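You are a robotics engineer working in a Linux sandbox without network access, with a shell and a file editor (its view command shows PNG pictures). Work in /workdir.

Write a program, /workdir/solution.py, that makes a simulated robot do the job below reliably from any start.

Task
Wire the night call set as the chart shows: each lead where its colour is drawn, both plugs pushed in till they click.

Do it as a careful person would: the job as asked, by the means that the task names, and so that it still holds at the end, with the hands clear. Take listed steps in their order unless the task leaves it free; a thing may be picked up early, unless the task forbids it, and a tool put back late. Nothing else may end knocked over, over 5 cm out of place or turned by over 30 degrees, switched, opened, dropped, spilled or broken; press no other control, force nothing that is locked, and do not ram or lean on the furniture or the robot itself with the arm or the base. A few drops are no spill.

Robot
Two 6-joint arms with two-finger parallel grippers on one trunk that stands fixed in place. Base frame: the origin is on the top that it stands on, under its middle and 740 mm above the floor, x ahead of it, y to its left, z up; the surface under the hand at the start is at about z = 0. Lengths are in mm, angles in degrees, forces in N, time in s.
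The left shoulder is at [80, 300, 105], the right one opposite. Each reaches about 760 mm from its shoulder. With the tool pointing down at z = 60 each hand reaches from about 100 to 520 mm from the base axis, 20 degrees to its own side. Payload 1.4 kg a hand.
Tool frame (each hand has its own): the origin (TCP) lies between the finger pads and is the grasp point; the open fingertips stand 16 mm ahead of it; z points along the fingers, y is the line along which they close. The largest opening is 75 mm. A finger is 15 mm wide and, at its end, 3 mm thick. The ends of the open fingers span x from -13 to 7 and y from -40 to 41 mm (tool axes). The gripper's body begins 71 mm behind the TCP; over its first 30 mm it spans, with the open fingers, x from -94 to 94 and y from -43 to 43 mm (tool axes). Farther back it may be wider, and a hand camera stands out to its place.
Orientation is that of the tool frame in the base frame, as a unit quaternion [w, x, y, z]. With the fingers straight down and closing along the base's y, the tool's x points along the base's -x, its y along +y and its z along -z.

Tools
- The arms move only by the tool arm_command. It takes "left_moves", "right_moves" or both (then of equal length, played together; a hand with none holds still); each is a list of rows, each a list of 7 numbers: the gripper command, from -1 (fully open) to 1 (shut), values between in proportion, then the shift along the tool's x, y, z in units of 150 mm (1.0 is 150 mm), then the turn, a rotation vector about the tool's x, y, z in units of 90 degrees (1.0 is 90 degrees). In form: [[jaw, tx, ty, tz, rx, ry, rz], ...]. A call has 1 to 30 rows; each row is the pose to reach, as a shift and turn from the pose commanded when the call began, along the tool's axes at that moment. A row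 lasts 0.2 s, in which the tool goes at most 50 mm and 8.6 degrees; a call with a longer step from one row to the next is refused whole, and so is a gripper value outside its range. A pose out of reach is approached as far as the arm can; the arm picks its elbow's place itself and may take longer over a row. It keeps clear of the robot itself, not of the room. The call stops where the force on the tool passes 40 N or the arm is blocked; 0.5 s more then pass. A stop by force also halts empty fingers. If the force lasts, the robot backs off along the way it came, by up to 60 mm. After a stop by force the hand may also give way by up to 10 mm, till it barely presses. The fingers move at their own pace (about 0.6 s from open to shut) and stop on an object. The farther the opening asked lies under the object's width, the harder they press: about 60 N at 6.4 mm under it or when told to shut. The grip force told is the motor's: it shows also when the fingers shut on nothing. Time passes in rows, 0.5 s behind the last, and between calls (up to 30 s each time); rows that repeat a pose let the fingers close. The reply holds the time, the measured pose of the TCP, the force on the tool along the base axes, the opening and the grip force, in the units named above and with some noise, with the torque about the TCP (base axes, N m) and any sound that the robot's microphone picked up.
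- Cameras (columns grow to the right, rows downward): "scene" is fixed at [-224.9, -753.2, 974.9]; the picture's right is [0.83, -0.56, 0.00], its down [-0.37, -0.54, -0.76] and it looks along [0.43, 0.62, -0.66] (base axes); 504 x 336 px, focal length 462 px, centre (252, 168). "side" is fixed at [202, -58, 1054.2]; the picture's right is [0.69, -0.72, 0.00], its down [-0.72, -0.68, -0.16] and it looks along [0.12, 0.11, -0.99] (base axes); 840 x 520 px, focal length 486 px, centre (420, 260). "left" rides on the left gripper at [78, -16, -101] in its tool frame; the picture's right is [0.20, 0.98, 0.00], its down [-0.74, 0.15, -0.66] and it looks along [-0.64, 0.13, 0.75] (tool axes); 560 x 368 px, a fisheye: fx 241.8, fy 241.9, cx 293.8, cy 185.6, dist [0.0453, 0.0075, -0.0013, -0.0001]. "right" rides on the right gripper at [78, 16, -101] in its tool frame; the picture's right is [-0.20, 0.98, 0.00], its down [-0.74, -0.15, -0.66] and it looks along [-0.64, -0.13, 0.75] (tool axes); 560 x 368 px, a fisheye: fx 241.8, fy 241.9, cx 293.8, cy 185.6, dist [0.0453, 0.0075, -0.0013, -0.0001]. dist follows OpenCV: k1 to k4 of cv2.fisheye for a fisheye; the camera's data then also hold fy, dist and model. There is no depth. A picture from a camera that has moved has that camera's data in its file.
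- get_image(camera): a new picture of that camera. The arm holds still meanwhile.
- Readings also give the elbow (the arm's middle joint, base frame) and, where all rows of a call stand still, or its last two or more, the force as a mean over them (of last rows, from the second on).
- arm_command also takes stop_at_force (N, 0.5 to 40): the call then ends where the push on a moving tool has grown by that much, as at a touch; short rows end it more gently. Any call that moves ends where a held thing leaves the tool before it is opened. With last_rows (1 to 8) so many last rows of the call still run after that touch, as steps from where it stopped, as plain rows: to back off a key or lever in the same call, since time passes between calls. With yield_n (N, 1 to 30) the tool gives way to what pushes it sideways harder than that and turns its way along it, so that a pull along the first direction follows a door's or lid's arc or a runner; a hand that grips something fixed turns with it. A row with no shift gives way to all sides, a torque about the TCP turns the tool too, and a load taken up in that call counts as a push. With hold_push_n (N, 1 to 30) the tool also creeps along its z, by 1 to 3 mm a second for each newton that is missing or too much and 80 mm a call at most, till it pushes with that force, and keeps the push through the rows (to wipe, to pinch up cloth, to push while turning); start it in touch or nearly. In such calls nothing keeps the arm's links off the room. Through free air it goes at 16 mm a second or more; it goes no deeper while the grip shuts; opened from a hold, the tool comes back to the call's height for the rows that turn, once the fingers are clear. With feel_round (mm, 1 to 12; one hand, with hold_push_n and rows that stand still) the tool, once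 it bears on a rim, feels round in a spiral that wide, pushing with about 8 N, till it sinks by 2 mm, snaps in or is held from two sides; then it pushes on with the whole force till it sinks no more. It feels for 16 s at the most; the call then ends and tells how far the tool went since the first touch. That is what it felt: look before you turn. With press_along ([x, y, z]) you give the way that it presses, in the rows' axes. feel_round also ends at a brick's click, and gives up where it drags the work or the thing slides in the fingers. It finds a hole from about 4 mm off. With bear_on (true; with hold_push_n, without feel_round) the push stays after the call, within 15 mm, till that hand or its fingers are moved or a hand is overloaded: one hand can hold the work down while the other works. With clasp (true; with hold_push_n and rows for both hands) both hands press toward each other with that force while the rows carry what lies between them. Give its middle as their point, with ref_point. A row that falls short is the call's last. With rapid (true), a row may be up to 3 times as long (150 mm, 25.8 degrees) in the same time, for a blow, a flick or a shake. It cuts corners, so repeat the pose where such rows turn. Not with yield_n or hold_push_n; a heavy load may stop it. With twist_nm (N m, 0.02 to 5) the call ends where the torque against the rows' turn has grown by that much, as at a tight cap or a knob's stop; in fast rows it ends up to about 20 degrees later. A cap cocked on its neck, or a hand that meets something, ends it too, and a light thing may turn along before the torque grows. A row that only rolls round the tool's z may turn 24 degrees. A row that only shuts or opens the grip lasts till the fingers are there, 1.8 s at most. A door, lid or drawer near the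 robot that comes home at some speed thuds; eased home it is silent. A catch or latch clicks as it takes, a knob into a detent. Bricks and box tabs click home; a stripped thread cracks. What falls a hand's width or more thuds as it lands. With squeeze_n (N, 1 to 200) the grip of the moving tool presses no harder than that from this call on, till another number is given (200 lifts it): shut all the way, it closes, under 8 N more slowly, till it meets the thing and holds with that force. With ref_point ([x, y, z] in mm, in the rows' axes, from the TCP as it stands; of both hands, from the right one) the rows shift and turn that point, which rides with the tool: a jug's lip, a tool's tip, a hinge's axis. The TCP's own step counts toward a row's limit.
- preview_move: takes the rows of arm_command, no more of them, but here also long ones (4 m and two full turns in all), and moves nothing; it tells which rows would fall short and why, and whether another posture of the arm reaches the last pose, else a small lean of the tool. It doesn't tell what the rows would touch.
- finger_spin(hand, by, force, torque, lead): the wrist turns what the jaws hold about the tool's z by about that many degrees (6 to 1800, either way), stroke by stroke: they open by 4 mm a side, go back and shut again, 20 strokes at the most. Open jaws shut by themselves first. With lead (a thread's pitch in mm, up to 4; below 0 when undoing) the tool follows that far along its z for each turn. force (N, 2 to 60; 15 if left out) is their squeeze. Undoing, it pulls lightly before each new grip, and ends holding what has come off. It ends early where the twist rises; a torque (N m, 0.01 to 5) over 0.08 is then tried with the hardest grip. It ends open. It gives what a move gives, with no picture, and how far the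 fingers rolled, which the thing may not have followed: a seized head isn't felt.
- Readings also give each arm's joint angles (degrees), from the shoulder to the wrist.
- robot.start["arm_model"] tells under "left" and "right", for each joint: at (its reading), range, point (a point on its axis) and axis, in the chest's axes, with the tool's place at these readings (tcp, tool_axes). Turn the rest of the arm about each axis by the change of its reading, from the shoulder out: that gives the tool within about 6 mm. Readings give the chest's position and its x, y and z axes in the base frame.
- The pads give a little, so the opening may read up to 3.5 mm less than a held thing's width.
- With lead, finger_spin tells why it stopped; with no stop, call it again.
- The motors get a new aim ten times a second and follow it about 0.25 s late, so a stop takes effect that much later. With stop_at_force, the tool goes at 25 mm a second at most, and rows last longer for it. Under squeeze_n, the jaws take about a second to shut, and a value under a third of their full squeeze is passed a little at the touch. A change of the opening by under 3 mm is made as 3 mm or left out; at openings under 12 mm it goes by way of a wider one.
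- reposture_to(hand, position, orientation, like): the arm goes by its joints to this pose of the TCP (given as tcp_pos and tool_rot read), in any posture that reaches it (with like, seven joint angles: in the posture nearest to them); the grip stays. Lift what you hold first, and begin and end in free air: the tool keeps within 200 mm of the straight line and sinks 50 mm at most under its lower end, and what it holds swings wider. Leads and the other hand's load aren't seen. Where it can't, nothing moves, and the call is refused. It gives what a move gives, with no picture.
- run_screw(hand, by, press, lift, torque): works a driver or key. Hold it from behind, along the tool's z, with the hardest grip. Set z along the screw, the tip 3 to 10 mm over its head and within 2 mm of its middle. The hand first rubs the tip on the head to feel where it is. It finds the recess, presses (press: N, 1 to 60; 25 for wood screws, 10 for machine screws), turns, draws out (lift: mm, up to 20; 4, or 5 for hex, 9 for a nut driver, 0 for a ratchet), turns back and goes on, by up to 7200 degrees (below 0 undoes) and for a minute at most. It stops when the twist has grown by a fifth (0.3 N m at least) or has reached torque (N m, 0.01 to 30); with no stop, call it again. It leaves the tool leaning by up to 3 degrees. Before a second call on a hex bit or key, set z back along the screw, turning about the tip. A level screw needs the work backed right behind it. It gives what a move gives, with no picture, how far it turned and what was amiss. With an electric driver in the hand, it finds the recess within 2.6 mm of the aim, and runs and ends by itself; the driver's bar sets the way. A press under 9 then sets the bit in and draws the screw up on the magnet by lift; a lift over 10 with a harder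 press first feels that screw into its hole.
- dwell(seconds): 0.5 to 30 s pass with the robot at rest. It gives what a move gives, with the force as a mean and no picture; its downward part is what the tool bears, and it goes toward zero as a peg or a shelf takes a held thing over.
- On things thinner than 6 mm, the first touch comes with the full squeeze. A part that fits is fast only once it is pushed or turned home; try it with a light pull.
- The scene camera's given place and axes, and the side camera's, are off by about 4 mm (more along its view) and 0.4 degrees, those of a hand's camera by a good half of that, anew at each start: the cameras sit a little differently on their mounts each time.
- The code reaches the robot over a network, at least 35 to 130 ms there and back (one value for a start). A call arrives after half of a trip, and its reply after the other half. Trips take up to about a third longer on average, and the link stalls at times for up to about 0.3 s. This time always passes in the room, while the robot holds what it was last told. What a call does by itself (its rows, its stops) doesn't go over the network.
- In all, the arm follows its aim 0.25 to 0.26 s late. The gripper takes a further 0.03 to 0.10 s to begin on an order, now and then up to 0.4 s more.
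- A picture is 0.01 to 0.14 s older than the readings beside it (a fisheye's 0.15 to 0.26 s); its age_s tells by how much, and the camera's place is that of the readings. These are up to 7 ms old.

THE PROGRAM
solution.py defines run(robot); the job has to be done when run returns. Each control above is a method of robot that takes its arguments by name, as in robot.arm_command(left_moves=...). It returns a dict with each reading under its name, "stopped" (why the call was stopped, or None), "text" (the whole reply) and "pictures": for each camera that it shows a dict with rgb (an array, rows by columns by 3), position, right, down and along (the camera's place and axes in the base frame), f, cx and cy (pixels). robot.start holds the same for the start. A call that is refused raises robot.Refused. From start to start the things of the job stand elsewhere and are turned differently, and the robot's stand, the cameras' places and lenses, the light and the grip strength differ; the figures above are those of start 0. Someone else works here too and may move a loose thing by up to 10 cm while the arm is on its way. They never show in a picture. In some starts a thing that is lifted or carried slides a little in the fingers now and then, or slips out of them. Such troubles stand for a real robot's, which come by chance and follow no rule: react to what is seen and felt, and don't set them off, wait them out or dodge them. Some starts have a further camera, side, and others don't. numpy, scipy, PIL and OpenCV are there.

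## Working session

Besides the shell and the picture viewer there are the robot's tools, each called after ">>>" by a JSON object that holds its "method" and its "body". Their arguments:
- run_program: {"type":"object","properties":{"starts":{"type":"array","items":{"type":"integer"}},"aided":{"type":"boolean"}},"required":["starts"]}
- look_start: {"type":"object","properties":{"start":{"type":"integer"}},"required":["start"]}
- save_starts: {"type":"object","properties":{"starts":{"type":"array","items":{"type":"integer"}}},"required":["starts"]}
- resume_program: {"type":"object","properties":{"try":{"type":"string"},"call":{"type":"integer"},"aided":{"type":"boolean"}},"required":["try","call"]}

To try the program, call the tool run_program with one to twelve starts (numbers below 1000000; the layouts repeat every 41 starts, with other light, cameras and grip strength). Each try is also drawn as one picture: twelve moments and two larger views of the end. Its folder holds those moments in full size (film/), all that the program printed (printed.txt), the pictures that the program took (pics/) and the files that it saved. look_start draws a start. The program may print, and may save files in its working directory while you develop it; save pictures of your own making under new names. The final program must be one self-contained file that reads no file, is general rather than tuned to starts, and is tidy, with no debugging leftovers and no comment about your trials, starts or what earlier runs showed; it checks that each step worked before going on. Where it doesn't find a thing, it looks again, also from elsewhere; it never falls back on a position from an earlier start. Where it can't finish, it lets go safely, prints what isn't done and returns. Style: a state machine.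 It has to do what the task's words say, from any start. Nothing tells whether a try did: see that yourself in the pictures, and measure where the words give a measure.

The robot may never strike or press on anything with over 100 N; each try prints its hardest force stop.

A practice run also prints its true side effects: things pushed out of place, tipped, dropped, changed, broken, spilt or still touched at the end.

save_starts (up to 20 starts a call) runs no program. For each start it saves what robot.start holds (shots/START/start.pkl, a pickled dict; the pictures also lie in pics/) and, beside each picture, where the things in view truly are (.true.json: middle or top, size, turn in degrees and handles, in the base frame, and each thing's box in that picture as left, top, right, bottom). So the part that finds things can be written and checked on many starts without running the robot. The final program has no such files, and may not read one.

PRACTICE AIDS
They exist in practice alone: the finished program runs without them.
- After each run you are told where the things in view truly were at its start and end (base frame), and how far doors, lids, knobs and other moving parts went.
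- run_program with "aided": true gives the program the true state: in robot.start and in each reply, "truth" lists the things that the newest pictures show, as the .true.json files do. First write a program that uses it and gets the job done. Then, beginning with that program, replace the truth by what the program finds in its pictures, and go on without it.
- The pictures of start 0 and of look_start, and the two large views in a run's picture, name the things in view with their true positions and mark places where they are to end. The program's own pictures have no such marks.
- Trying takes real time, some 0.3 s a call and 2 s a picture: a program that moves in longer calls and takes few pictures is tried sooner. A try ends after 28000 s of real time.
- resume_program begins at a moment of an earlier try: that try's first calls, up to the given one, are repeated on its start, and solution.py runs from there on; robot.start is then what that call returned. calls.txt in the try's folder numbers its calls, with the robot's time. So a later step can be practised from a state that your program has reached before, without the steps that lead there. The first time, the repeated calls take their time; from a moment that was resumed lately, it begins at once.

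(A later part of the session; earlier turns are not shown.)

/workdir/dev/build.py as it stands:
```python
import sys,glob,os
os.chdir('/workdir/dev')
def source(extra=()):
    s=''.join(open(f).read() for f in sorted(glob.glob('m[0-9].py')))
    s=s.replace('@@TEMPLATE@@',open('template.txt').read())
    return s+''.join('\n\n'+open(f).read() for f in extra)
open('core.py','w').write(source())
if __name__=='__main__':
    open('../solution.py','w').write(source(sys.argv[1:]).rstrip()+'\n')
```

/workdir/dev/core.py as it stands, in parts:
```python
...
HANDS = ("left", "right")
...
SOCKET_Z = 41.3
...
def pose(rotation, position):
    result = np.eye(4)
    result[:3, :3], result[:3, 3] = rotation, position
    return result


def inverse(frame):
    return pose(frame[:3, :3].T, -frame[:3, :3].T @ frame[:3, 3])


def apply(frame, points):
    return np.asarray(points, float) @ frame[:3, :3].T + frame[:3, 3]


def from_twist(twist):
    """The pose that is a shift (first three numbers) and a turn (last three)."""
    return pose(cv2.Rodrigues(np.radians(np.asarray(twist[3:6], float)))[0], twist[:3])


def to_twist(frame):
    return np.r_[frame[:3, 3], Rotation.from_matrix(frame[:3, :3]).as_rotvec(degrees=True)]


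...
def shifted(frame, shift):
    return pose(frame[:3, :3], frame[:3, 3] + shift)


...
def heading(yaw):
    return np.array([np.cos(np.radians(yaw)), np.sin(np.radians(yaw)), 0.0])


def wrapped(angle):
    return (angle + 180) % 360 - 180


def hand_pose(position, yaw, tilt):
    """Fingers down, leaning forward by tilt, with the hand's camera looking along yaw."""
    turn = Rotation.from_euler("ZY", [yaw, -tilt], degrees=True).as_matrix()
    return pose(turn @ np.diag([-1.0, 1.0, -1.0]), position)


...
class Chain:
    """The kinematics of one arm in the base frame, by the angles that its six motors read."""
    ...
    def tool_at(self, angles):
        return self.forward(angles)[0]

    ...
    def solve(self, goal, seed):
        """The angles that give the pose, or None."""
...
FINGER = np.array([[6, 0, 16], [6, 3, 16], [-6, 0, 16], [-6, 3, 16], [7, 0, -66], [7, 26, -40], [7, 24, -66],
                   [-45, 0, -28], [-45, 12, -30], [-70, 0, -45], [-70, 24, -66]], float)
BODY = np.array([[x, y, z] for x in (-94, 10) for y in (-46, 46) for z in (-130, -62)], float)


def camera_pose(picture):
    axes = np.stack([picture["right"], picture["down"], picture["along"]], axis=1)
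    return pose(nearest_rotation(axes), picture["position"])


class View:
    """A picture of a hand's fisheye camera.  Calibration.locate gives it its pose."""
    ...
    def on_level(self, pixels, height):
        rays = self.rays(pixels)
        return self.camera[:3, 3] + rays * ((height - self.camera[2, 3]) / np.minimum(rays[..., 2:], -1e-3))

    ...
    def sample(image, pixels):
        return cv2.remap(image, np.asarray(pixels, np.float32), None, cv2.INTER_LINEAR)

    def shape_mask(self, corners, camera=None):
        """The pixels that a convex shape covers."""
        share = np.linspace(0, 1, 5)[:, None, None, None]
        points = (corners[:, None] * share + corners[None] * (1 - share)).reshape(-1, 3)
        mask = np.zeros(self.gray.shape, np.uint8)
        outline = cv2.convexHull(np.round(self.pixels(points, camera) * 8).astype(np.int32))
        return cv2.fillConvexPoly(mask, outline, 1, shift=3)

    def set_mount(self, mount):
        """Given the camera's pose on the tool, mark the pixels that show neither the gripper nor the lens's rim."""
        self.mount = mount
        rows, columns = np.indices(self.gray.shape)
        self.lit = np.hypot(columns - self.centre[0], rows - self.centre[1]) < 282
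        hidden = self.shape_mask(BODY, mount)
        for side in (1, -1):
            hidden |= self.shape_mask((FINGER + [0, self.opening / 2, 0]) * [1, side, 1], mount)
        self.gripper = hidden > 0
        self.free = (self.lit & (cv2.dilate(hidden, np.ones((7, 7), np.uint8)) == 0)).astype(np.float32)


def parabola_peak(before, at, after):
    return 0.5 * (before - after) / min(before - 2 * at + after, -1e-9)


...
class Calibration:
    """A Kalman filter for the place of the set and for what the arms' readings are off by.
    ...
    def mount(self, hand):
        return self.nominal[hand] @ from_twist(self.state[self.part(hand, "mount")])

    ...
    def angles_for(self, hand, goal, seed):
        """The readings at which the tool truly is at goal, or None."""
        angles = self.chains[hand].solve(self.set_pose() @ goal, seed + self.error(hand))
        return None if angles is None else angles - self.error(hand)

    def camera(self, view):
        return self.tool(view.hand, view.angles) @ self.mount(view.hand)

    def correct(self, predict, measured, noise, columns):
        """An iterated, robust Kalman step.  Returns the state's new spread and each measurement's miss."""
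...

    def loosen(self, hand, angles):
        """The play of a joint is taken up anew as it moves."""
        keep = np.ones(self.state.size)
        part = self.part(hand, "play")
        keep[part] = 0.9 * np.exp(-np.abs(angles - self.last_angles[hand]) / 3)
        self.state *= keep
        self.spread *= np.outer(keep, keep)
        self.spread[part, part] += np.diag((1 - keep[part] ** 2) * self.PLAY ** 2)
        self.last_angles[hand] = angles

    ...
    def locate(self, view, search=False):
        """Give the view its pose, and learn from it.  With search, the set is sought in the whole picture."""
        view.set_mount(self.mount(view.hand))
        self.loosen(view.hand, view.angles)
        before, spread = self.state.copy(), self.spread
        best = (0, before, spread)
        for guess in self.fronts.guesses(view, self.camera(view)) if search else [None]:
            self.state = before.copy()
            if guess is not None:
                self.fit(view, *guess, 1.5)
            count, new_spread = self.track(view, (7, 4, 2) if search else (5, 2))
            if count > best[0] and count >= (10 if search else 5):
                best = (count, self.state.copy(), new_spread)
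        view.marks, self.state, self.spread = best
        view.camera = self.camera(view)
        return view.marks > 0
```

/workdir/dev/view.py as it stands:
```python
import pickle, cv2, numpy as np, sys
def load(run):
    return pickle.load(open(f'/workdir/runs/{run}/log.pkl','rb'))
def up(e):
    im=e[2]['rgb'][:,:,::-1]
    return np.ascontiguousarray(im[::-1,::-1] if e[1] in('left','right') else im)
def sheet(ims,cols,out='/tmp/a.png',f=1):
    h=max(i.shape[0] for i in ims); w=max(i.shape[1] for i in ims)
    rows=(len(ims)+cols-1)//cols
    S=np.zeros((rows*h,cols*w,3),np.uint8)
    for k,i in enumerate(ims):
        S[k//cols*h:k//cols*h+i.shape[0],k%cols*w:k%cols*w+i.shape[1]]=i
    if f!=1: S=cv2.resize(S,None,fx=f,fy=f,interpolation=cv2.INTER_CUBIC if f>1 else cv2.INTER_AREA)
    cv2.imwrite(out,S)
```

```bash
cd /workdir/dev; python3 - <<'EOF'
s=open('m2.py').read()
s=s.replace('''BODY = np.array([[x, y, z] for x in (-94, 10) for y in (-46, 46) for z in (-130, -62)], float)
''','''FINGERTIP = np.array([[6, 0, 16], [6, 2.4, 16], [-6.3, 0, 16], [-6.3, 2.4, 16], [6.4, 0, -10], [6.4, 7, -10],
                      [-25, 0, -10], [-25, 7.8, -10]])
BODY = np.array([[x, y, z] for x in (-94, 10) for y in (-46, 46) for z in (-130, -62)], float)
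''')
s=s.replace('''    def set_mount(self, mount):''','''    def finger(self, shape, side):
        return (shape + [0, self.opening / 2, 0]) * [1, side, 1]

    def fingertips(self, mount):
        """Points of the two open fingers (tool axes) and the pixels that show them, where these stand out clearly."""
        points, pixels = [], []
        for side in (1, -1):
            point = self.finger(np.array([6.0, 1.5, 12]), side)
            expected = self.pixels(point, mount)
            column, row = np.round(expected).astype(int)
            outline = (self.pixels(self.finger(FINGERTIP, side), mount) - [column - 12, row - 12]) * 8 + 3.5
            shape = cv2.fillConvexPoly(np.full((200, 200), 255, np.uint8), cv2.convexHull(np.round(outline).astype(np.int32)), 0)
            shape = cv2.GaussianBlur(cv2.resize(shape, (25, 25), interpolation=cv2.INTER_AREA).astype(np.float32), (0, 0), 0.8)
            seen = self.gray[row - 24:row + 25, column - 24:column + 25]
            score = cv2.matchTemplate(seen, shape, cv2.TM_CCOEFF_NORMED)
            j, i = np.add(np.unravel_index(score[1:-1, 1:-1].argmax(), (23, 23)), 1)
            if score[j, i] > 0.94:
                points.append(point)
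                pixels.append(expected + [i - 12 + parabola_peak(*score[j, i - 1:i + 2]),
                                          j - 12 + parabola_peak(*score[j - 1:j + 2, i])])
        return np.array(points), np.array(pixels)

    def set_mount(self, mount):''')
s=s.replace("hidden |= self.shape_mask((FINGER + [0, self.opening / 2, 0]) * [1, side, 1], mount)","hidden |= self.shape_mask(self.finger(FINGER, side), mount)")
s=s.replace('''    def loosen(self, hand, angles):''','''    def learn_mount(self, view):
        """Correct the camera's place on the hand by where it sees the open fingers."""
        points, pixels = view.fingertips(self.mount(view.hand))
        if len(points):
            part = self.part(view.hand, "mount")
            self.spread, _ = self.correct(lambda: view.pixels(points, self.mount(view.hand)), pixels, 0.4,
                                          range(part.start, part.stop))

    def loosen(self, hand, angles):''')
s=s.replace('''        view.set_mount(self.mount(view.hand))
        self.loosen''','''        if view.opening > 74:
            self.learn_mount(view)
        view.set_mount(self.mount(view.hand))
        self.loosen''')
open('m2.py','w').write(s)
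EOF
cat > m3.py <<'EOF'
# ---------------------------------------------------------------------------------------------------- the plugs

class Kind:
    """A lead's colour (as shares of the table's red, green and blue) and the shape of its plugs.

    A plug's frame has its origin in the middle of the grip and its x along the pin.
    """

    def __init__(self, tint, radius, half, pin, pin_radius):
        self.tint, self.radius, self.half, self.pin, self.pin_radius = np.array(tint), radius, half, pin, pin_radius
        self.tip = half + pin
        self.grip = self.rings((-half, radius - 0.3), (half, radius - 0.3))
        self.boot = self.rings((-half - 9.5, 2.8), (-half, 3.6))

    @staticmethod
    def rings(*sections):
        angles = np.linspace(0, 2 * np.pi, 24, endpoint=False)
        return np.concatenate([np.c_[np.full(24, x), r * np.cos(angles), r * np.sin(angles)] for x, r in sections])


KINDS = {"black": Kind((0.24, 0.25, 0.30), 6.0, 15, 9, 2.75),
         "blue": Kind((0.29, 0.57, 1.42), 7.5, 15, 30, 3.2),
         "green": Kind((0.32, 0.82, 0.56), 6.2, 16, 11, 1.6),
         "red": Kind((1.09, 0.41, 0.46), 7.5, 15, 30, 3.2),
         "yellow": Kind((1.24, 1.26, 0.36), 6.2, 16, 11, 1.6)}
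DIRECTIONS = np.stack([np.cos(np.arange(64) * np.pi / 32), np.sin(np.arange(64) * np.pi / 32)])


def plug_pose(position, yaw, pitch=0.0):
    return pose(Rotation.from_euler("ZY", [yaw, -pitch], degrees=True).as_matrix(), position)


def yaw_of(frame):
    return np.degrees(np.arctan2(frame[1, 0], frame[0, 0]))


def wood_colour(view):
    """The table's colour in this picture."""
    pixels = np.stack(np.indices(view.gray.shape)[::-1], axis=-1)[::4, ::4]
    spots = view.on_level(pixels, 0)
    near = np.linalg.norm(spots - view.camera[:3, 3], axis=-1) < 420
    table = near & (spots[..., 0] < -15) & (spots[..., 0] > -420) & (view.free[::4, ::4] > 0)
    return np.median(view.rgb[::4, ::4][table], axis=0)


def colour_shares(view, wood):
    """For each colour, how much of each pixel it covers, from 0 (bare wood) to 1."""
    relative = cv2.GaussianBlur(view.rgb, (0, 0), 0.6) / wood.astype(np.float32)
    shares, misfits = {}, {}
    for colour, kind in KINDS.items():
        if colour != "black":
            basis = np.stack([kind.tint, np.ones(3)]).astype(np.float32)
            amounts = relative @ np.linalg.pinv(basis)
            total = np.maximum(amounts.sum(axis=2), 0.3)
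            shares[colour] = np.clip(amounts[..., 0] / total, 0, 1)
            misfits[colour] = np.linalg.norm(relative - np.maximum(amounts, [0, -1]) @ basis, axis=2) / total
    least = np.min(list(misfits.values()), axis=0)
    for colour in shares:
        shares[colour] *= (misfits[colour] <= least) & (misfits[colour] < 0.25)
    brightest = (relative * np.float32([1, 0.9, 0.65])).max(axis=2)
    around = cv2.blur(cv2.morphologyEx(relative[..., 0], cv2.MORPH_CLOSE, np.ones((31, 31), np.uint8)), (15, 15))
    around = np.clip(around, 0.6, 1.3)
    shares["black"] = np.clip((0.75 * around - brightest) / (0.75 * around - 0.27), 0, 1)
    for colour in ("blue", "green", "red"):
        shares[colour] *= np.clip((brightest - 0.22) / 0.15, 0, 1)
        shares["black"] *= np.clip(2 - 3 * shares[colour], 0, 1)
    return shares


def outside(view, frame, rings, pixels, camera=None):
    """How far the pixels lie outside the outline of a convex part of a plug."""
    return (pixels @ DIRECTIONS - (view.pixels(apply(frame, rings), camera) @ DIRECTIONS).max(axis=0)).max(axis=1)


def coverage(view, kind, frame, pixels, camera=None, softness=0.7):
    distance = np.minimum(outside(view, frame, kind.grip, pixels, camera), outside(view, frame, kind.boot, pixels, camera))
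    return 1 / (1 + np.exp(np.clip(distance / softness, -30, 30)))


def pixels_around(view, kind, frame, usable, margin, camera=None):
    """The usable pixels on and near a plug's outline, but for those where its cord leaves."""
    outline = view.pixels(apply(frame, np.r_[kind.grip, kind.boot]), camera)
    low = np.maximum(outline.min(axis=0) - margin, 0).astype(int)
    high = np.maximum(outline.max(axis=0) + margin + 1, 0).astype(int)
    pixels = np.argwhere(usable[low[1]:high[1], low[0]:high[0]] > 0)[:, ::-1] + low
    cord = kind.rings((-kind.half - 11, 5), (-kind.half - 25, 9))
    near = np.minimum(outside(view, frame, kind.grip, pixels, camera), outside(view, frame, kind.boot, pixels, camera)) < margin
    return pixels[near & (outside(view, frame, cord, pixels, camera) > 0)]


class Sighting:
    """A plug that lies on the table, as one picture shows it."""

    def __init__(self, colour, frame, fit, distance):
        self.colour, self.frame, self.fit, self.distance = colour, frame, fit, distance
        self.position, self.yaw = frame[:3, 3], yaw_of(frame)


def fit_lying(view, colour, share, position, yaw):
    """Fit a plug that lies on the table to the pixels of its colour."""
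    kind = KINDS[colour]
    distance = np.linalg.norm(position - view.camera[:3, 3])
    values = np.r_[position[:2], yaw]

    def frame(values):
        return plug_pose([values[0], values[1], kind.radius], values[2])

    for margin, softness in ((5, 1.0), (2.5, 0.5)):
        pixels = pixels_around(view, kind, frame(values), view.free, max(3, margin * view.focal[0] / distance))
        if len(pixels) < 40:
            return None
        pixels = pixels[::1 + len(pixels) // 900]
        seen = share[pixels[:, 1], pixels[:, 0]]
        start = values
        values = start + least_squares(lambda step: coverage(view, kind, frame(start + step), pixels, None, softness) - seen,
                                       np.zeros(3), loss="soft_l1", f_scale=0.4, x_scale=[1, 1, 4], xtol=0.01, max_nfev=10).x
    drawn = coverage(view, kind, frame(values), pixels, None, 0.5)
    fit = 1 - ((drawn - seen) ** 2).sum() / max((drawn ** 2).sum(), 1)
    axis = heading(values[2])
    behind = [apply(frame(values), [[-kind.half - d, 0, 0] for d in (4, 6, 8)]),
              apply(frame(values), [[kind.half + d, 0, 0] for d in (4, 6, 8)])]
    shown = view.sample(view.free, view.pixels(apply(frame(values), np.r_[kind.grip, kind.boot]))[None]).mean()
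    return Sighting(colour, frame(values), fit * shown, distance)


def find_plugs(view, shares, colours, table):
    """The plugs of these colours that lie on the table.  table tells which pixels may show one."""
    spots = view.on_level(np.stack(np.indices(view.gray.shape)[::-1], axis=-1), 6.5)
    scale = np.linalg.norm(spots - view.camera[:3, 3], axis=-1) / view.focal[0]
    found = []
    for colour in colours:
        covered = ((shares[colour] > 0.5) & table).astype(np.uint8)
        thickness = (cv2.distanceTransform(covered, cv2.DIST_L2, 5) - 0.3) * scale
        count, labels = cv2.connectedComponents((thickness > 0.62 * KINDS[colour].radius).astype(np.uint8))
        for label in range(1, count):
            core = spots[labels == label]
            if len(core) < 4 or thickness[labels == label].max() > 14:
                continue
            middle = core.mean(axis=0)
            axis = np.linalg.svd((core - middle)[:, :2], full_matrices=False)[2][0]
            yaw = np.degrees(np.arctan2(axis[1], axis[0]))
            fits = [fit_lying(view, colour, shares[colour], middle + 1.5 * heading(turn), turn) for turn in (yaw, yaw + 180)]
            fits = sorted((fit for fit in fits if fit), key=lambda sighting: -sighting.fit)
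            if fits and fits[0].fit > 0.6:
                fits[0].lead = fits[0].fit - fits[-1].fit
                found.append(fits[0])
    return found


EOF
cat > t5.py <<'EOF'
import build, pickle, time, json
from core import *
from view import *
np.set_printoptions(precision=2, suppress=True, linewidth=200)
s=pickle.load(open('../shots/0/start.pkl','rb'))
P,X=pickle.load(open('m2.pkl','rb'))
ch={h:Chain(s,h) for h in HANDS}; cal=Calibration(s,ch)
for h in HANDS: cal.locate(View(s['pictures'][h],h,ch[h].home,75),True)
tr=[t for t in json.load(open('../shots/0/pics/000_side.true.json'))['things'] if 'plug' in t['name']]
OBS=[];ims=[]
for n,p in enumerate(P):
    h=p['h']; q=ch[h].solve(p['T']@inverse(cal.nominal[h]),np.array(p['r'][h+'_joint angles'])[Chain.JOINTS])
    v=View(dict(s['pictures'][h],rgb=p['rgb']),h,q,p['r'][h+'_grip_width']); cal.locate(v)
    t=time.time(); sh=colour_shares(v,wood_colour(v))
    X=v.on_level(np.stack(np.indices(v.gray.shape)[::-1],-1),6.5)
    tb=(v.free>0)&(X[...,0]<-8)&(np.linalg.norm(X-v.camera[:3,3],axis=-1)<400)
    F=find_plugs(v,sh,KINDS,tb); out=[]
    im=v.rgb[...,::-1].astype(np.uint8).copy()
    for f in F:
        k=KINDS[f.colour]; c=apply(f.frame,[(k.pin-9.5)/2,0,0])
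        tt=min((t for t in tr if t['name'].startswith(f.colour)),key=lambda t:np.linalg.norm(np.array(t['centre'])-[475,0,0]-c))
        e=c-(np.array(tt['centre'])-[475,0,0]); out.append(f"{f.colour[:3]} {e[0]:.1f} {e[1]:.1f} {wrapped(f.yaw-tt['yaw']-90):.0f} f{f.fit:.2f}/{f.lead:.2f}")
        OBS.append((n,f,tt,v))
        cv2.polylines(im,[cv2.convexHull(v.pixels(apply(f.frame,k.grip)).round().astype(np.int32))],1,(255,255,255))
    if n in (7,16,31):
        a=sum(sh[c][...,None]*np.array(col) for c,col in (('red',(0,0,255)),('green',(0,255,0)),('blue',(255,0,0)),('yellow',(0,255,255)),('black',(128,128,128))))
        ims+=[im[::-1,::-1],np.clip(a,0,255).astype(np.uint8)[::-1,::-1]]
    if n%2: print(n,v.marks,'%.1f'%(time.time()-t),' | '.join(out))
print(cal.state)
sheet(ims[0::2]+ims[1::2],3)
pickle.dump(OBS,open('/tmp/obs.pkl','wb'))
EOF
python3 t5.py
```

```text
1 21 0.3 bla -1.9 11.3 139 f0.61/0.40 | red -19.3 -5.0 180 f0.81/0.31 | red -18.6 -4.7 176 f0.70/0.45
3 35 0.3 bla -0.8 1.7 0 f0.94/0.07 | bla -1.1 1.9 0 f0.94/0.07 | red 0.3 1.1 -1 f0.99/0.04 | red 0.5 0.3 -1 f0.99/0.04 | yel -5.4 4.9 160 f0.72/0.49
5 36 0.3 bla -4.1 -0.0 175 f0.68/0.45 | bla -4.9 -0.2 179 f0.88/0.13 | red 0.2 0.3 -1 f0.99/0.07 | red -18.6 -7.0 -179 f0.81/0.33 | yel -5.6 0.9 -179 f0.72/0.48 | yel -4.9 1.5 178 f0.72/0.48
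7 30 0.2 bla -5.1 -0.9 -165 f0.61/0.40 | bla -1.7 -0.6 -154 f0.65/0.44
9 13 0.2 yel -3.3 -1.4 1 f0.98/0.05 | yel -2.3 -0.8 -0 f0.98/0.05
11 23 0.2 bla -0.6 -1.6 5 f0.89/0.02 | bla -1.0 -0.1 -1 f0.97/0.05 | yel -2.8 0.1 -0 f0.98/0.06 | yel -2.2 0.3 -1 f0.98/0.05
13 24 0.4 bla -4.7 0.2 -0 f0.93/0.17 | bla -0.6 1.5 -0 f0.95/0.04 | bla -1.2 1.8 0 f0.95/0.08 | blu -19.3 7.5 175 f0.83/0.37 | red -19.2 -6.2 -180 f0.91/0.25 | yel -3.6 1.2 1 f0.98/0.07 | yel -3.5 2.2 1 f0.97/0.08
15 33 0.2 bla 1.1 -0.2 -175 f0.73/0.48 | bla -0.6 0.8 0 f0.98/0.07 | yel -3.3 0.4 0 f0.97/0.07 | yel -2.3 0.7 0 f0.97/0.07
17 21 0.2 bla 8.4 3.3 -157 f0.60/0.36 | yel -6.4 -0.5 180 f0.91/0.18 | yel -4.9 -0.7 180 f0.79/0.30
19 9 0.1 
21 19 0.1 
23 25 0.3 bla -6.1 0.3 -168 f0.67/0.45 | red -19.9 -5.8 178 f0.94/0.09 | red -18.8 -6.7 -180 f0.76/0.46
25 24 0.4 bla -6.4 -0.9 -2 f0.88/0.17 | bla -0.8 1.3 0 f0.94/0.02 | bla -0.4 0.5 -1 f0.95/0.04 | red -20.3 -6.5 179 f0.94/0.10
27 16 0.3 bla -1.9 2.9 0 f0.95/0.06 | bla -4.9 1.2 0 f0.94/0.14 | bla -1.8 2.5 0 f0.97/0.05 | red -22.3 -2.9 -179 f0.93/0.06 | yel -4.6 1.4 1 f0.97/0.06 | yel -3.6 1.1 1 f0.97/0.07
29 26 0.4 bla -9.4 -0.9 -1 f0.86/0.10 | bla -1.1 2.0 -0 f0.89/0.05 | bla -1.2 3.0 3 f0.91/0.04 | gre -3.4 0.2 179 f0.67/0.43 | red 0.8 -0.0 -1 f0.97/0.05 | red 0.2 1.3 1 f0.98/0.07 | yel -5.8 1.6 180 f0.78/0.33
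31 16 0.3 bla -3.7 2.2 -160 f0.65/0.43 | red 0.6 1.0 -0 f0.98/0.12 | red 0.2 1.9 -0 f0.98/0.12
33 9 0.2 yel -1.7 -0.5 -0 f0.98/0.07 | yel -4.6 -4.2 -163 f0.68/0.44
35 12 0.2 bla 1.4 -2.2 -168 f0.73/0.42 | yel -2.6 0.1 0 f0.98/0.08 | yel -2.3 0.8 0 f0.98/0.06
37 25 0.3 bla 1.2 -0.7 -171 f0.72/0.48 | bla -5.5 -1.3 -2 f0.91/0.19 | bla -0.4 0.7 -1 f0.95/0.04 | yel -3.2 0.8 -0 f0.98/0.07 | yel -3.0 1.4 0 f0.98/0.08
39 20 0.3 bla -8.5 -1.8 -0 f0.81/0.11 | bla -0.4 1.5 0 f0.91/0.08 | bla -1.4 2.4 -1 f0.91/0.06 | yel -4.1 2.4 2 f0.97/0.09 | yel -3.2 2.9 1 f0.96/0.08
41 0 0.4 bla 7.9 2.0 0 f0.89/0.04 | bla 0.3 -2.4 -1 f0.87/0.08 | bla 8.5 -0.3 -3 f0.90/0.05 | blu -14.6 6.4 175 f0.80/0.45 | red 8.2 13.9 3 f0.93/0.03 | red 9.3 8.7 0 f0.93/0.03 | yel 3.0 -0.5 -1 f0.97/0.08 | yel 1.3 0.7 173 f0.78/0.45
43 28 0.3 bla -0.5 -0.6 0 f0.95/0.07 | bla -0.6 -0.1 -0 f0.97/0.07 | blu -19.1 9.0 172 f0.61/0.37 | yel -3.3 0.1 1 f0.98/0.06 | yel -2.4 0.6 0 f0.97/0.06
45 11 0.2 bla -1.3 -3.0 -0 f0.94/0.07 | yel -1.9 -1.0 1 f0.98/0.06 | yel -3.2 -1.5 1 f0.98/0.06
[474.07  -8.6   -1.72  -0.02   0.39  -1.1    1.31  -0.17   0.26  -1.49   0.02  -0.84   0.09  -0.08  -0.05  -0.07  -0.09   0.    -1.05   0.97   0.49  -0.34  -0.07   0.23  -0.89   0.35   0.11   1.57
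   0.62  -0.15   0.21  -0.04  -0.07  -0.13  -0.01   0.05   0.26  -1.53   2.14  -0.28  -0.27   0.14]
```

View /tmp/a.png

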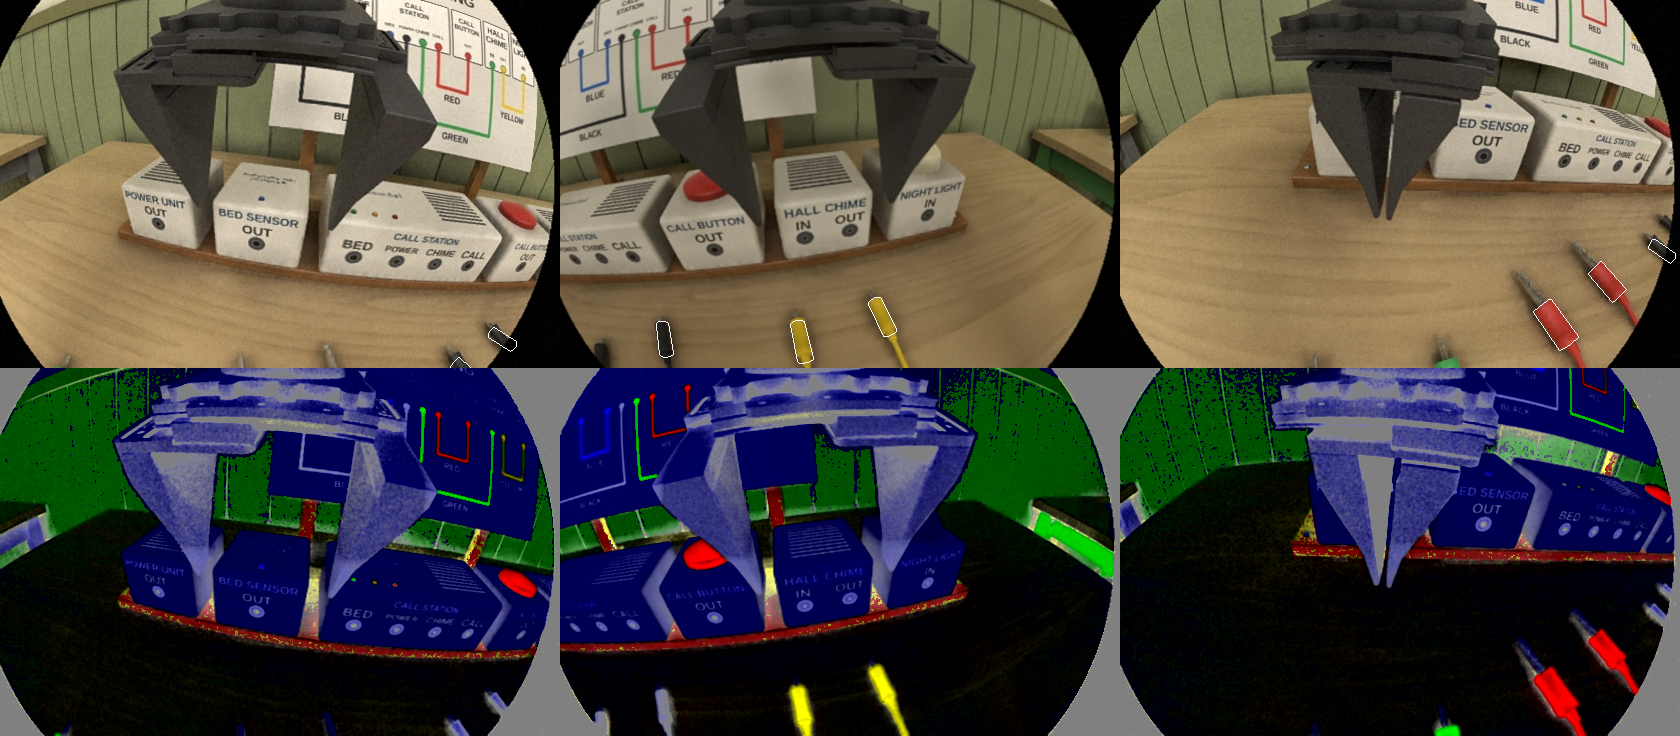

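```bash
cd /workdir/dev; cat > t6.py <<'EOF'
import build, pickle
from core import *
np.set_printoptions(precision=2, suppress=True, linewidth=200)
OBS=pickle.load(open('/tmp/obs.pkl','rb')); G={}; SH={}
for n,f,tt,v in OBS:
    if f.fit>0.93 and abs(wrapped(f.yaw-tt['yaw']-90))<10 and v.marks>12 and f.distance<260:
        if n not in SH: SH[n]=colour_shares(v,wood_colour(v))
        G.setdefault((tt['name'],*tt['centre']),{})[n]=(f,v)
for key,d in G.items():
    c=key[0].split()[0]; k=KINDS[c]; f0=next(iter(d.values()))[0]
    px={n:pixels_around(v,k,f.frame,v.free,3) for n,(f,v) in d.items()}
    def res(x):
        kk=Kind(k.tint,x[4],x[5],k.pin,1); fr=plug_pose(x[:3],x[3])
        return np.concatenate([coverage(v,kk,fr,px[n],None,.5)-SH[n][c][px[n][:,1],px[n][:,0]] for n,(f,v) in d.items()])
    o=least_squares(res,np.r_[f0.position,f0.yaw,k.radius,k.half],loss='soft_l1',f_scale=.3,diff_step=None)
    print(key,len(d),o.x,apply(plug_pose(o.x[:3],o.x[3]),[(k.pin-9.5)/2,0,0]))
EOF
python3 t6.py
```

```text
('black plug', 380.0, 11.0, 6.0) 9 [-94.49  12.37   4.77  22.28   5.9   15.66] [-94.72  12.28   4.77]
('black plug', 406.0, -52.0, 6.0) 15 [-68.57 -51.01   4.49  22.15   5.93  15.89] [-68.8  -51.1    4.49]
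('red plug', 370.0, 126.0, 8.0) 6 [-114.35  123.79    7.12   18.42    7.48   15.18] [-104.63  127.03    7.12]
('red plug', 348.0, 191.0, 8.0) 4 [-136.04  188.15    7.17   18.63    7.55   15.13] [-126.33  191.43    7.17]
('yellow plug', 401.0, -171.0, 6.0) 16 [ -77.14 -171.19    5.12    3.37    6.21   15.74] [ -76.39 -171.15    5.12]
('yellow plug', 404.0, -239.0, 6.0) 12 [ -73.31 -239.36    5.2     2.95    6.27   15.79] [ -72.57 -239.32    5.2 ]
('green plug', 303.0, 326.0, 6.0) 1 [-173.8   319.83   12.65   10.1     5.67   15.56] [-173.06  319.96   12.65]
```

```bash
cd /workdir/dev; python3 - <<'EOF'
s=open('m3.py').read()
a=s.index("    axis = heading(values[2])"); b=s.index("def find_plugs")
s=s[:a]+'''    whole = view.sample(view.free, view.pixels(apply(frame(values), np.r_[kind.grip, kind.boot]))[None]).min() > 0.5
    return Sighting(colour, frame(values), fit, distance, whole)


'''+s[b:]
s=s.replace('''    def __init__(self, colour, frame, fit, distance):
        self.colour, self.frame, self.fit, self.distance = colour, frame, fit, distance''','''    def __init__(self, colour, frame, fit, distance, whole):
        self.colour, self.frame, self.fit, self.distance, self.whole = colour, frame, fit, distance, whole''')
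s=s.replace("if fits and fits[0].fit > 0.6:","if fits and fits[0].fit > 0.7 and fits[0].whole:")
open('m3.py','w').write(s)
EOF
cat > m4.py <<'EOF'
# ---------------------------------------------------------------------------------------------------- moving

class Rig:
    """Moves the arms in the set's frame and takes their pictures.

    The joints are soft and stick: a joint that turns trails its aim by its friction, around a sag that depends on
    the posture.  Both are learnt from the readings and added to the aim.
    """
    FRICTION = np.array([0.28, 0.6, 0.75, 0.5, 0.45, 0.35])

    def __init__(self, robot):
        self.robot, self.reading = robot, robot.start
        self.chains = {hand: Chain(robot.start, hand) for hand in HANDS}
        self.calibration = Calibration(robot.start, self.chains)
        self.angles = {hand: self.chains[hand].home.copy() for hand in HANDS}
        self.aim = {hand: self.chains[hand].home.copy() for hand in HANDS}
        self.sag = {hand: np.zeros(6) for hand in HANDS}
        self.friction = {hand: self.FRICTION.copy() for hand in HANDS}
        self.jaw = {hand: 75.0 for hand in HANDS}

    def take(self, reading):
        self.reading = reading
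        for hand, chain in self.chains.items():
            w, x, y, z = reading[hand + "_tool_rot"]
            tool = pose(Rotation.from_quat([x, y, z, w]).as_matrix(), reading[hand + "_tcp_pos"])
            joints = np.array(reading[hand + "_joint angles"])[Chain.JOINTS]
            solved = chain.solve(tool, joints)
            self.angles[hand] = joints if solved is None else solved

    def tool(self, hand):
        return self.calibration.tool(hand, self.angles[hand])

    def opening(self, hand):
        return self.reading[hand + "_grip_width"]

    def send(self, aims, rest=0, **options):
        """Play the joint aims (a list for each hand) as rows, with rest rows at the end."""
        count = max(len(path) for path in aims.values()) + rest
        for first in range(0, count, 30):
            moves, last = {}, {}
            for hand, path in aims.items():
                part = (list(path) + [path[-1]] * count)[first:min(first + 30, count)]
                origin = inverse(self.chains[hand].tool_at(self.aim[hand]))
                steps = [to_twist(origin @ self.chains[hand].tool_at(angles)) / [150, 150, 150, 90, 90, 90] for angles in part]
                moves[hand + "_moves"] = [[1 - 2 * self.jaw[hand] / 75, *map(float, step)] for step in steps]
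                last[hand] = part[-1]
            self.take(self.robot.arm_command(**moves, **options))
            if self.reading["stopped"]:
                for hand in aims:
                    self.aim[hand] = self.angles[hand] + self.sag[hand]
                return False
            self.aim.update(last)
        return True

    def plan(self, hand, goals, pace):
        """The readings along straight lines through the goals, pace mm a row, or None if they are out of reach."""
        angles, here, path = self.angles[hand], self.tool(hand), []
        for goal in goals:
            shift, turn = goal[:3, 3] - here[:3, 3], to_twist(inverse(here) @ goal)[3:]
            rows = int(max(np.linalg.norm(shift) / pace, np.linalg.norm(turn) / 6)) + 1
            for share in np.arange(1, rows + 1) / rows:
                between = shifted(here @ from_twist(np.r_[0, 0, 0, turn * share]), shift * share)
                angles = self.calibration.angles_for(hand, between, angles)
                if angles is None or self.chains[hand].margin(angles) < 0:
                    return None
                path.append(angles)
            here = goal
        return path

    def aims_along(self, hand, path, keen=0.85):
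        """The aims that make the joints follow a path, and the way each joint turns last."""
        lead, way, previous, aims = self.aim[hand] - self.angles[hand] - self.sag[hand], np.zeros(6), self.angles[hand], []
        for angles in path:
            turning = np.abs(angles - previous) > 0.04
            way = np.where(turning, np.sign(angles - previous), way)
            previous = np.where(turning, angles, previous)
            wanted = way * self.friction[hand]
            lead = np.where(turning, wanted - (1 - keen) * (wanted - lead) * (wanted * lead < 0), lead)
            aims.append(angles + self.sag[hand] + lead)
        return aims, way

    def move(self, hand, *goals, pace=35, rest=0):
        path = self.plan(hand, goals, pace)
        if path is None:
            raise ValueError("out of reach")
        before = self.angles[hand]
        aims, way = self.aims_along(hand, path)
        done = self.send({hand: aims}, rest)
        if done:
            self.learn(hand, before, path, way)
        return done

    def learn(self, hand, before, path, way):
        """Shift the sag so that it explains where the joints have come to rest."""
        lead = self.aim[hand] - self.angles[hand] - self.sag[hand]
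        turned = (self.angles[hand] - before) * way > 0.05 if len(path) < 3 else way != 0
        friction = self.friction[hand]
        self.sag[hand] += np.where(turned, lead - way * friction, lead - np.clip(lead, -friction, friction))

    def look(self, hand, search=False):
        picture = self.robot.get_image(camera=hand)["pictures"][hand]
        angles = self.chains[hand].solve(camera_pose(picture) @ inverse(self.calibration.nominal[hand]), self.angles[hand])
        view = View(picture, hand, self.angles[hand] if angles is None else angles, self.opening(hand))
        self.calibration.locate(view, search)
        return view


EOF
cat > dbg.py <<'EOF'
import pickle
np.set_printoptions(precision=2, suppress=True, linewidth=220)
class Spy:
    def __init__(s, robot):
        s.robot, s.start, s.Refused, s.log = robot, robot.start, robot.Refused, [('start', {}, robot.start)]
    def __getattr__(s, name):
        def call(**kw):
            r = getattr(s.robot, name)(**kw); s.log.append((name, kw, r)); return r
        return call
    def save(s, **extra):
        pickle.dump(dict(log=s.log, **extra), open('log.pkl', 'wb'))
def truth(r, colour):
    return [(t['centre'], t['yaw'], t['tilt']) for t in r.get('truth', []) if t['name'] == colour + ' plug']
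def show(rig, h, tag, goal=None):
    r = rig.reading
    T = rig.tool(h)
    print(tag, 't%.1f' % r['clock'], 'at', T[:3, 3], 'miss', None if goal is None else np.r_[T[:3, 3] - goal[:3, 3], to_twist(T @ inverse(goal))[3:]], 'e', rig.aim[h] - rig.angles[h], 'F', r[h + '_ft_force'], 'w', r[h + '_grip_width'], r[h + '_grasp_force'], r['stopped'], [l for l in r['text'].split('\n') if not l.startswith(('left', 'right', 'chest', 'clock'))])
EOF
cat > e3.py <<'EOF'
def table_mask(v):
    X=v.on_level(np.stack(np.indices(v.gray.shape)[::-1],-1),6.5)
    return (v.free>0)&(X[...,0]<-8)&(np.linalg.norm(X-v.camera[:3,3],axis=-1)<400)
def at_corner(point, yaw, tilt):
    T = hand_pose(point, yaw, tilt); return shifted(T, -T[:3,:3] @ [6,0,16])
def run(robot):
    robot = Spy(robot); rig = Rig(robot); cal = rig.calibration; views = []
    try:
        for h in HANDS: cal.locate(View(robot.start['pictures'][h], h, rig.angles[h], 75), True)
        h = 'right'
        def look():
            v = rig.look(h); views.append(v); print('  marks', v.marks, 'tool', rig.tool(h)[:3,3], truth(robot.log[-1][2], 'yellow')); return v
        def go(tag, G, n=1, **kw):
            for i in range(n): rig.move(h, G, **kw); show(rig, h, tag, G)
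        go('view', hand_pose([-130,-150,110],0,10), rest=1); look()
        go('view', hand_pose([-100,-240,70],0,20), rest=1); v = look()
        F = find_plugs(v, colour_shares(v, wood_colour(v)), ['yellow'], table_mask(v)); f = min(F, key=lambda f: f.position[1]); print(f.position, f.yaw)
        rig.jaw[h] = 32
        P = apply(f.frame, [-6,0,0]); 
        go('hover', at_corner([P[0],P[1],25], f.yaw, 30), 2, rest=1); v = look()
        for z in (10, 5, 2, 0, -2, -4):
            go('down%d'%z, at_corner([P[0],P[1],z], f.yaw, 30), pace=5); print('   corner', apply(rig.tool(h),[6,0,16]))
            if z in (5,0,-4): look(); print('   corner', apply(rig.tool(h),[6,0,16]))
        go('up', at_corner([P[0],P[1],6], f.yaw, 30), pace=5)
        go('down', at_corner([P[0],P[1],1], f.yaw, 30), 2, pace=5); look()
        rig.jaw[h] = 0; rig.send({h:[rig.aim[h]]}, 2); show(rig,h,'shut'); look()
        held = inverse(rig.tool(h)) @ f.frame; print('held', held[:3,3]); held[1,3] = 0
        go('lift', shifted(rig.tool(h), [-20,0,40]), pace=15, rest=1); look()
        k = KINDS['yellow']
        def at(d, dy=0, dz=0): return plug_pose([-k.tip-d, -315+dy, SOCKET_Z+dz], 0) @ inverse(held)
        go('front', at(25), pace=20, rest=1); look()
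        for d in (15, 10, 6, 3):
            go('d%d'%d, at(d), pace=5); look()
    finally:
        robot.save(rig={k:v for k,v in rig.__dict__.items() if k in ('aim','sag','angles','jaw')}, state=cal.state, spread=cal.spread, cams=[(v.camera,v.mount) for v in views], held=locals().get('held'))
EOF
python3 build.py dbg.py e3.py
```

```text
(no output)
```

>>> {"method": "run_program", "body": {"starts": [0], "aided": true}}

```text
start 0: the program ran to its end; ended at 26 s after 34 calls; force stops 0; side effects: call yellow lead b is still touched; picture: runs/005_start0/film.png
truly, at the start (base frame, mm): black lead middle [285.0, -25.0, 2.0]; black plug middle [380.0, 11.0, 6.0], turned -68.0 degrees; black plug middle [406.0, -52.0, 6.0], turned -68.0 degrees; blue lead middle [197.0, -76.0, 3.0]; blue plug middle [325.0, -81.0, 8.0], turned -108.0 degrees; blue plug middle [304.0, -146.0, 8.0], turned -108.0 degrees; red lead middle [243.0, 119.0, 3.0]; red plug middle [348.0, 191.0, 8.0], turned -71.0 degrees; red plug middle [370.0, 126.0, 8.0], turned -71.0 degrees; green lead middle [196.0, 273.0, 2.0]; green plug middle [303.0, 326.0, 6.0], turned -80.0 degrees; green plug middle [315.0, 259.0, 6.0], turned -80.0 degrees; yellow lead middle [287.0, -212.0, 2.0]; yellow plug middle [401.0, -171.0, 6.0], turned -87.0 degrees; yellow plug middle [404.0, -239.0, 6.0], turned -87.0 degrees
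truly, at the end (base frame, mm): black lead middle [285.0, -25.0, 2.0]; black plug middle [380.0, 11.0, 6.0], turned -68.0 degrees; black plug middle [406.0, -52.0, 6.0], turned -68.0 degrees; blue lead middle [197.0, -76.0, 3.0]; blue plug middle [325.0, -81.0, 8.0], turned -108.0 degrees; blue plug middle [304.0, -146.0, 8.0], turned -108.0 degrees; red lead middle [243.0, 119.0, 3.0]; red plug middle [348.0, 191.0, 8.0], turned -71.0 degrees; red plug middle [370.0, 126.0, 8.0], turned -71.0 degrees; green lead middle [196.0, 273.0, 2.0]; green plug middle [303.0, 326.0, 6.0], turned -80.0 degrees; green plug middle [315.0, 259.0, 6.0], turned -80.0 degrees; yellow lead middle [318.0, -271.0, 12.0]; yellow plug middle [403.0, -171.0, 6.0], turned -67.0 degrees; yellow plug middle [447.0, -314.0, 41.0], turned -89.0 degrees
.14 -240.02   18.71] miss [-0.17 -0.22 -4.15 -0.16  0.17 -0.04] e [ 0.1  -0.69 -0.81  0.33 -1.04  0.13] F [-2.9, -2.7, -2.7] w 31.7 0.1 None []
down t15.6 at [ -81.03 -239.07   19.04] miss [ 1.94  0.73  1.18  0.55 -0.28  0.02] e [-0.11 -0.72  0.67 -0.32 -0.49  0.09] F [3.5, 2.5, 2.7] w 31.7 0.1 None []
down t16.4 at [ -83.43 -238.74   17.39] miss [-0.46  1.06 -0.47  0.01 -0.04  0.24] e [ 0.17 -0.69  0.5   0.72  0.29  0.13] F [4.7, -0.4, -0.6] w 31.7 0.0 None []
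  marks 12 tool [ -83.58 -238.13   17.07] [([401.0, -171.0, 6.0], -87.0, 90), ([404.0, -239.0, 6.0], -87.0, 90)]
shut t18.1 at [ -83.58 -238.22   17.07] miss None e [ 0.19 -0.69  0.49  0.72  0.3   0.14] F [4.7, -0.4, 0.0] w 10.7 60.2 None []
  marks 12 tool [ -83.54 -238.06   16.96] [([401.0, -171.0, 6.0], -87.0, 90), ([404.0, -238.0, 6.0], -86.0, 90)]
held [-2.66 -1.84 13.95]
lift t19.7 at [-103.08 -239.57   57.54] miss [ 0.46 -1.51  0.58 -0.17 -0.15  0.2 ] e [ 0.42 -0.61 -1.02  0.77  0.33  0.62] F [0.1, -1.3, -2.5] w 10.7 60.1 None []
  marks 18 tool [-103.17 -239.11   57.5 ] [([400.0, -170.0, 6.0], -87.0, 90), ([384.0, -239.0, 47.0], -86.0, 90)]
front t21.7 at [ -60.71 -313.61   51.98] miss [ 0.56  1.47 -0.07  0.34 -0.    0.12] e [-0.22  0.47 -0.91 -0.24 -0.25 -0.22] F [-5.6, 1.3, -2.4] w 10.7 60.2 None []
  marks 15 tool [ -61.23 -312.58   52.08] [([402.0, -171.0, 6.0], -72.0, 90), ([426.0, -313.0, 42.0], -89.0, 90)]
d15 t23.1 at [ -50.1 -316.5   53.8] miss [ 1.18 -1.43  1.75 -0.28 -0.54 -0.06] e [-0.11  0.74 -0.97  0.1   0.46 -0.05] F [-2.3, 2.1, -0.3] w 10.7 59.8 None []
  marks 14 tool [ -49.57 -316.2    54.58] [([402.0, -171.0, 6.0], -70.0, 90), ([438.0, -316.0, 44.0], -89.0, 91)]
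d10 t24.1 at [ -47.31 -313.53   51.51] miss [-1.03  1.55 -0.55  0.21  0.32  0.2 ] e [ 0.22  0.69 -0.93  0.35 -0.11  0.36] F [-3.8, 0.0, -2.2] w 10.7 59.6 None []
  marks 14 tool [ -47.16 -315.9    51.29] [([402.0, -171.0, 6.0], -70.0, 90), ([440.0, -316.0, 40.0], -89.0, 90)]
d6 t25.3 at [ -38.53 -316.35   52.67] miss [ 3.75 -1.27  0.61 -0.5  -0.53 -0.52] e [ 0.1   0.35 -0.59 -0.09  0.05  0.04] F [-1.9, -1.2, 1.8] w 10.7 59.8 None []
  marks 13 tool [ -39.47 -316.14   52.14] [([403.0, -171.0, 6.0], -68.0, 90), ([448.0, -316.0, 42.0], -90.0, 91)]
d3 t26.3 at [ -40.59 -316.19   51.9 ] miss [-1.31 -1.11 -0.15  0.12  0.39  0.13] e [-0.1   0.3  -0.44  0.25 -0.42 -0.25] F [-3.7, 1.3, -1.6] w 10.7 60.4 None []
  marks 14 tool [ -39.7  -314.77   52.49] [([403.0, -171.0, 6.0], -67.0, 90), ([447.0, -314.0, 41.0], -89.0, 90)]
```

```bash
cd /workdir; R=$(ls -d runs/* | tail -1); echo $R; cut -c1-230 $R/printed.txt | head -32; tail -3 $R/calls.txt
```

```text
runs/005_start0
view t3.5 at [-130.55 -150.39  107.79] miss [-0.55 -0.39 -2.21  0.26  0.56  0.14] e [ 0.54 -0.83  0.51 -0.39  0.99  0.68] F [4.5, 1.2, 1.3] w 75.0 0.1 None []
  marks 11 tool [-129.52 -153.08  107.49] [([401.0, -171.0, 6.0], -87.0, 90), ([404.0, -239.0, 6.0], -87.0, 90)]
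view t5.1 at [ -99.23 -239.85   71.33] miss [ 0.77  0.15  1.33 -0.3  -0.38 -0.05] e [-0.24 -0.66  0.59 -0.33 -0.35 -0.15] F [4.7, 1.6, 1.4] w 75.0 0.1 None []
  marks 15 tool [ -99.97 -238.49   71.63] [([401.0, -171.0, 6.0], -87.0, 90), ([404.0, -239.0, 6.0], -87.0, 90)]
[ -74.18 -239.34    6.2 ] 2.969576952932455
hover t6.7 at [ -83.23 -240.11   42.29] miss [-0.26 -0.31  0.43  0.14  0.17 -0.16] e [-0.11 -0.67  0.75 -0.64 -0.22 -0.27] F [4.7, 1.5, 2.3] w 31.7 0.1 None []
hover t7.7 at [ -83.72 -239.56   40.71] miss [-0.75  0.24 -1.15 -0.28  0.05  0.08] e [ 0.15 -0.7   0.53 -0.49  0.25 -0.25] F [4.2, 0.8, -0.1] w 31.7 0.1 None []
  marks 15 tool [ -83.85 -240.93   40.18] [([401.0, -171.0, 6.0], -87.0, 90), ([404.0, -239.0, 6.0], -87.0, 90)]
down10 t9.1 at [ -84.15 -239.24   26.46] miss [-1.18  0.56 -0.4   0.33  0.25  0.32] e [ 0.26  0.57  0.43 -0.63 -0.11 -0.07] F [3.3, 0.2, 2.7] w 31.7 0.0 None []
   corner [ -81.43 -238.98    9.59]
down5 t9.9 at [ -81.88 -239.87   22.42] miss [ 1.09 -0.07  0.57 -0.11  0.01 -0.27] e [ 0.22  0.37  0.79 -0.84  0.41  0.15] F [2.2, -1.4, 2.9] w 31.7 0.1 None []
   corner [ -79.08 -239.77    5.56]
  marks 12 tool [ -81.99 -239.39   23.  ] [([401.0, -171.0, 6.0], -87.0, 90), ([404.0, -239.0, 6.0], -87.0, 90)]
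   corner [ -79.14 -239.24    6.15]
down2 t11.0 at [ -82.83 -240.79   18.17] miss [ 0.14 -0.99 -0.69 -0.23  0.04 -0.02] e [-0.19  0.24  0.77 -0.77 -0.52 -0.3 ] F [0.1, -0.1, 2.3] w 31.7 0.0 None []
   corner [ -80.04 -240.71    1.31]
down0 t11.8 at [ -82.82 -238.92   17.23] miss [ 0.15  0.88  0.38  0.14 -0.28 -0.05] e [ 0.16  0.42  0.58 -0.46 -0.54  0.1 ] F [0.8, -0.8, 4.2] w 31.5 0.0 None []
   corner [ -79.94 -238.73    0.39]
  marks 10 tool [ -82.65 -240.37   16.6 ] [([401.0, -171.0, 6.0], -87.0, 90), ([404.0, -239.0, 6.0], -87.0, 90)]
   corner [ -79.8  -240.25   -0.25]
down-2 t12.8 at [ -82.75 -240.38   16.42] miss [ 0.22 -0.58  1.57 -0.21 -0.07 -0.02] e [ 0.15  0.6   0.78 -0.81 -0.74 -0.41] F [-1.4, -1.7, 5.0] w 31.7 0.1 None []
   corner [ -79.93 -240.3    -0.43]
down-4 t13.6 at [ -82.75 -240.08   16.21] miss [ 0.22 -0.28  3.35 -0.07 -0.18 -0.11] e [ 0.14  1.08  1.09 -1.45 -0.89  0.14] F [-0.7, -1.8, 8.2] w 31.5 0.0 None []
   corner [ -79.9  -239.96   -0.64]
  marks 10 tool [ -82.36 -240.41   16.49] [([401.0, -171.0, 6.0], -87.0, 90), ([404.0, -239.0, 6.0], -87.0, 90)]
   corner [ -79.48 -240.31   -0.35]
up t14.8 at [ -83.14 -240.02   18.71] miss [-0.17 -0.22 -4.15 -0.16  0.17 -0.04] e [ 0.1  -0.69 -0.81  0.33 -1.04  0.13] F [-2.9, -2.7, -2.7] w 31.7 0.1 None []
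down t15.6 at [ -81.03 -239.07   19.04] miss [ 1.94  0.73  1.18  0.55 -0.28  0.02] e [-0.11 -0.72  0.67 -0.32 -0.49  0.09] F [3.5, 2.5, 2.7] w 31.7 0.1 None []
down t16.4 at [ -83.43 -238.74   17.39] miss [-0.46  1.06 -0.47  0.01 -0.04  0.24] e [ 0.17 -0.69  0.5   0.72  0.29  0.13] F [4.7, -0.4, -0.6] w 31.7 0.0 None []
  marks 12 tool [ -83.58 -238.13   17.07] [([401.0, -171.0, 6.0], -87.0, 90), ([404.0, -239.0, 6.0], -87.0, 90)]
shut t18.1 at [ -83.58 -238.22   17.07] miss None e [ 0.19 -0.69  0.49  0.72  0.3   0.14] F [4.7, -0.4, 0.0] w 10.7 60.2 None []
  marks 12 tool [ -83.54 -238.06   16.96] [([401.0, -171.0, 6.0], -87.0, 90), ([404.0, -238.0, 6.0], -86.0, 90)]
32 25.4 s get_image
33 26.3 s arm_command
34 26.4 s get_image
```

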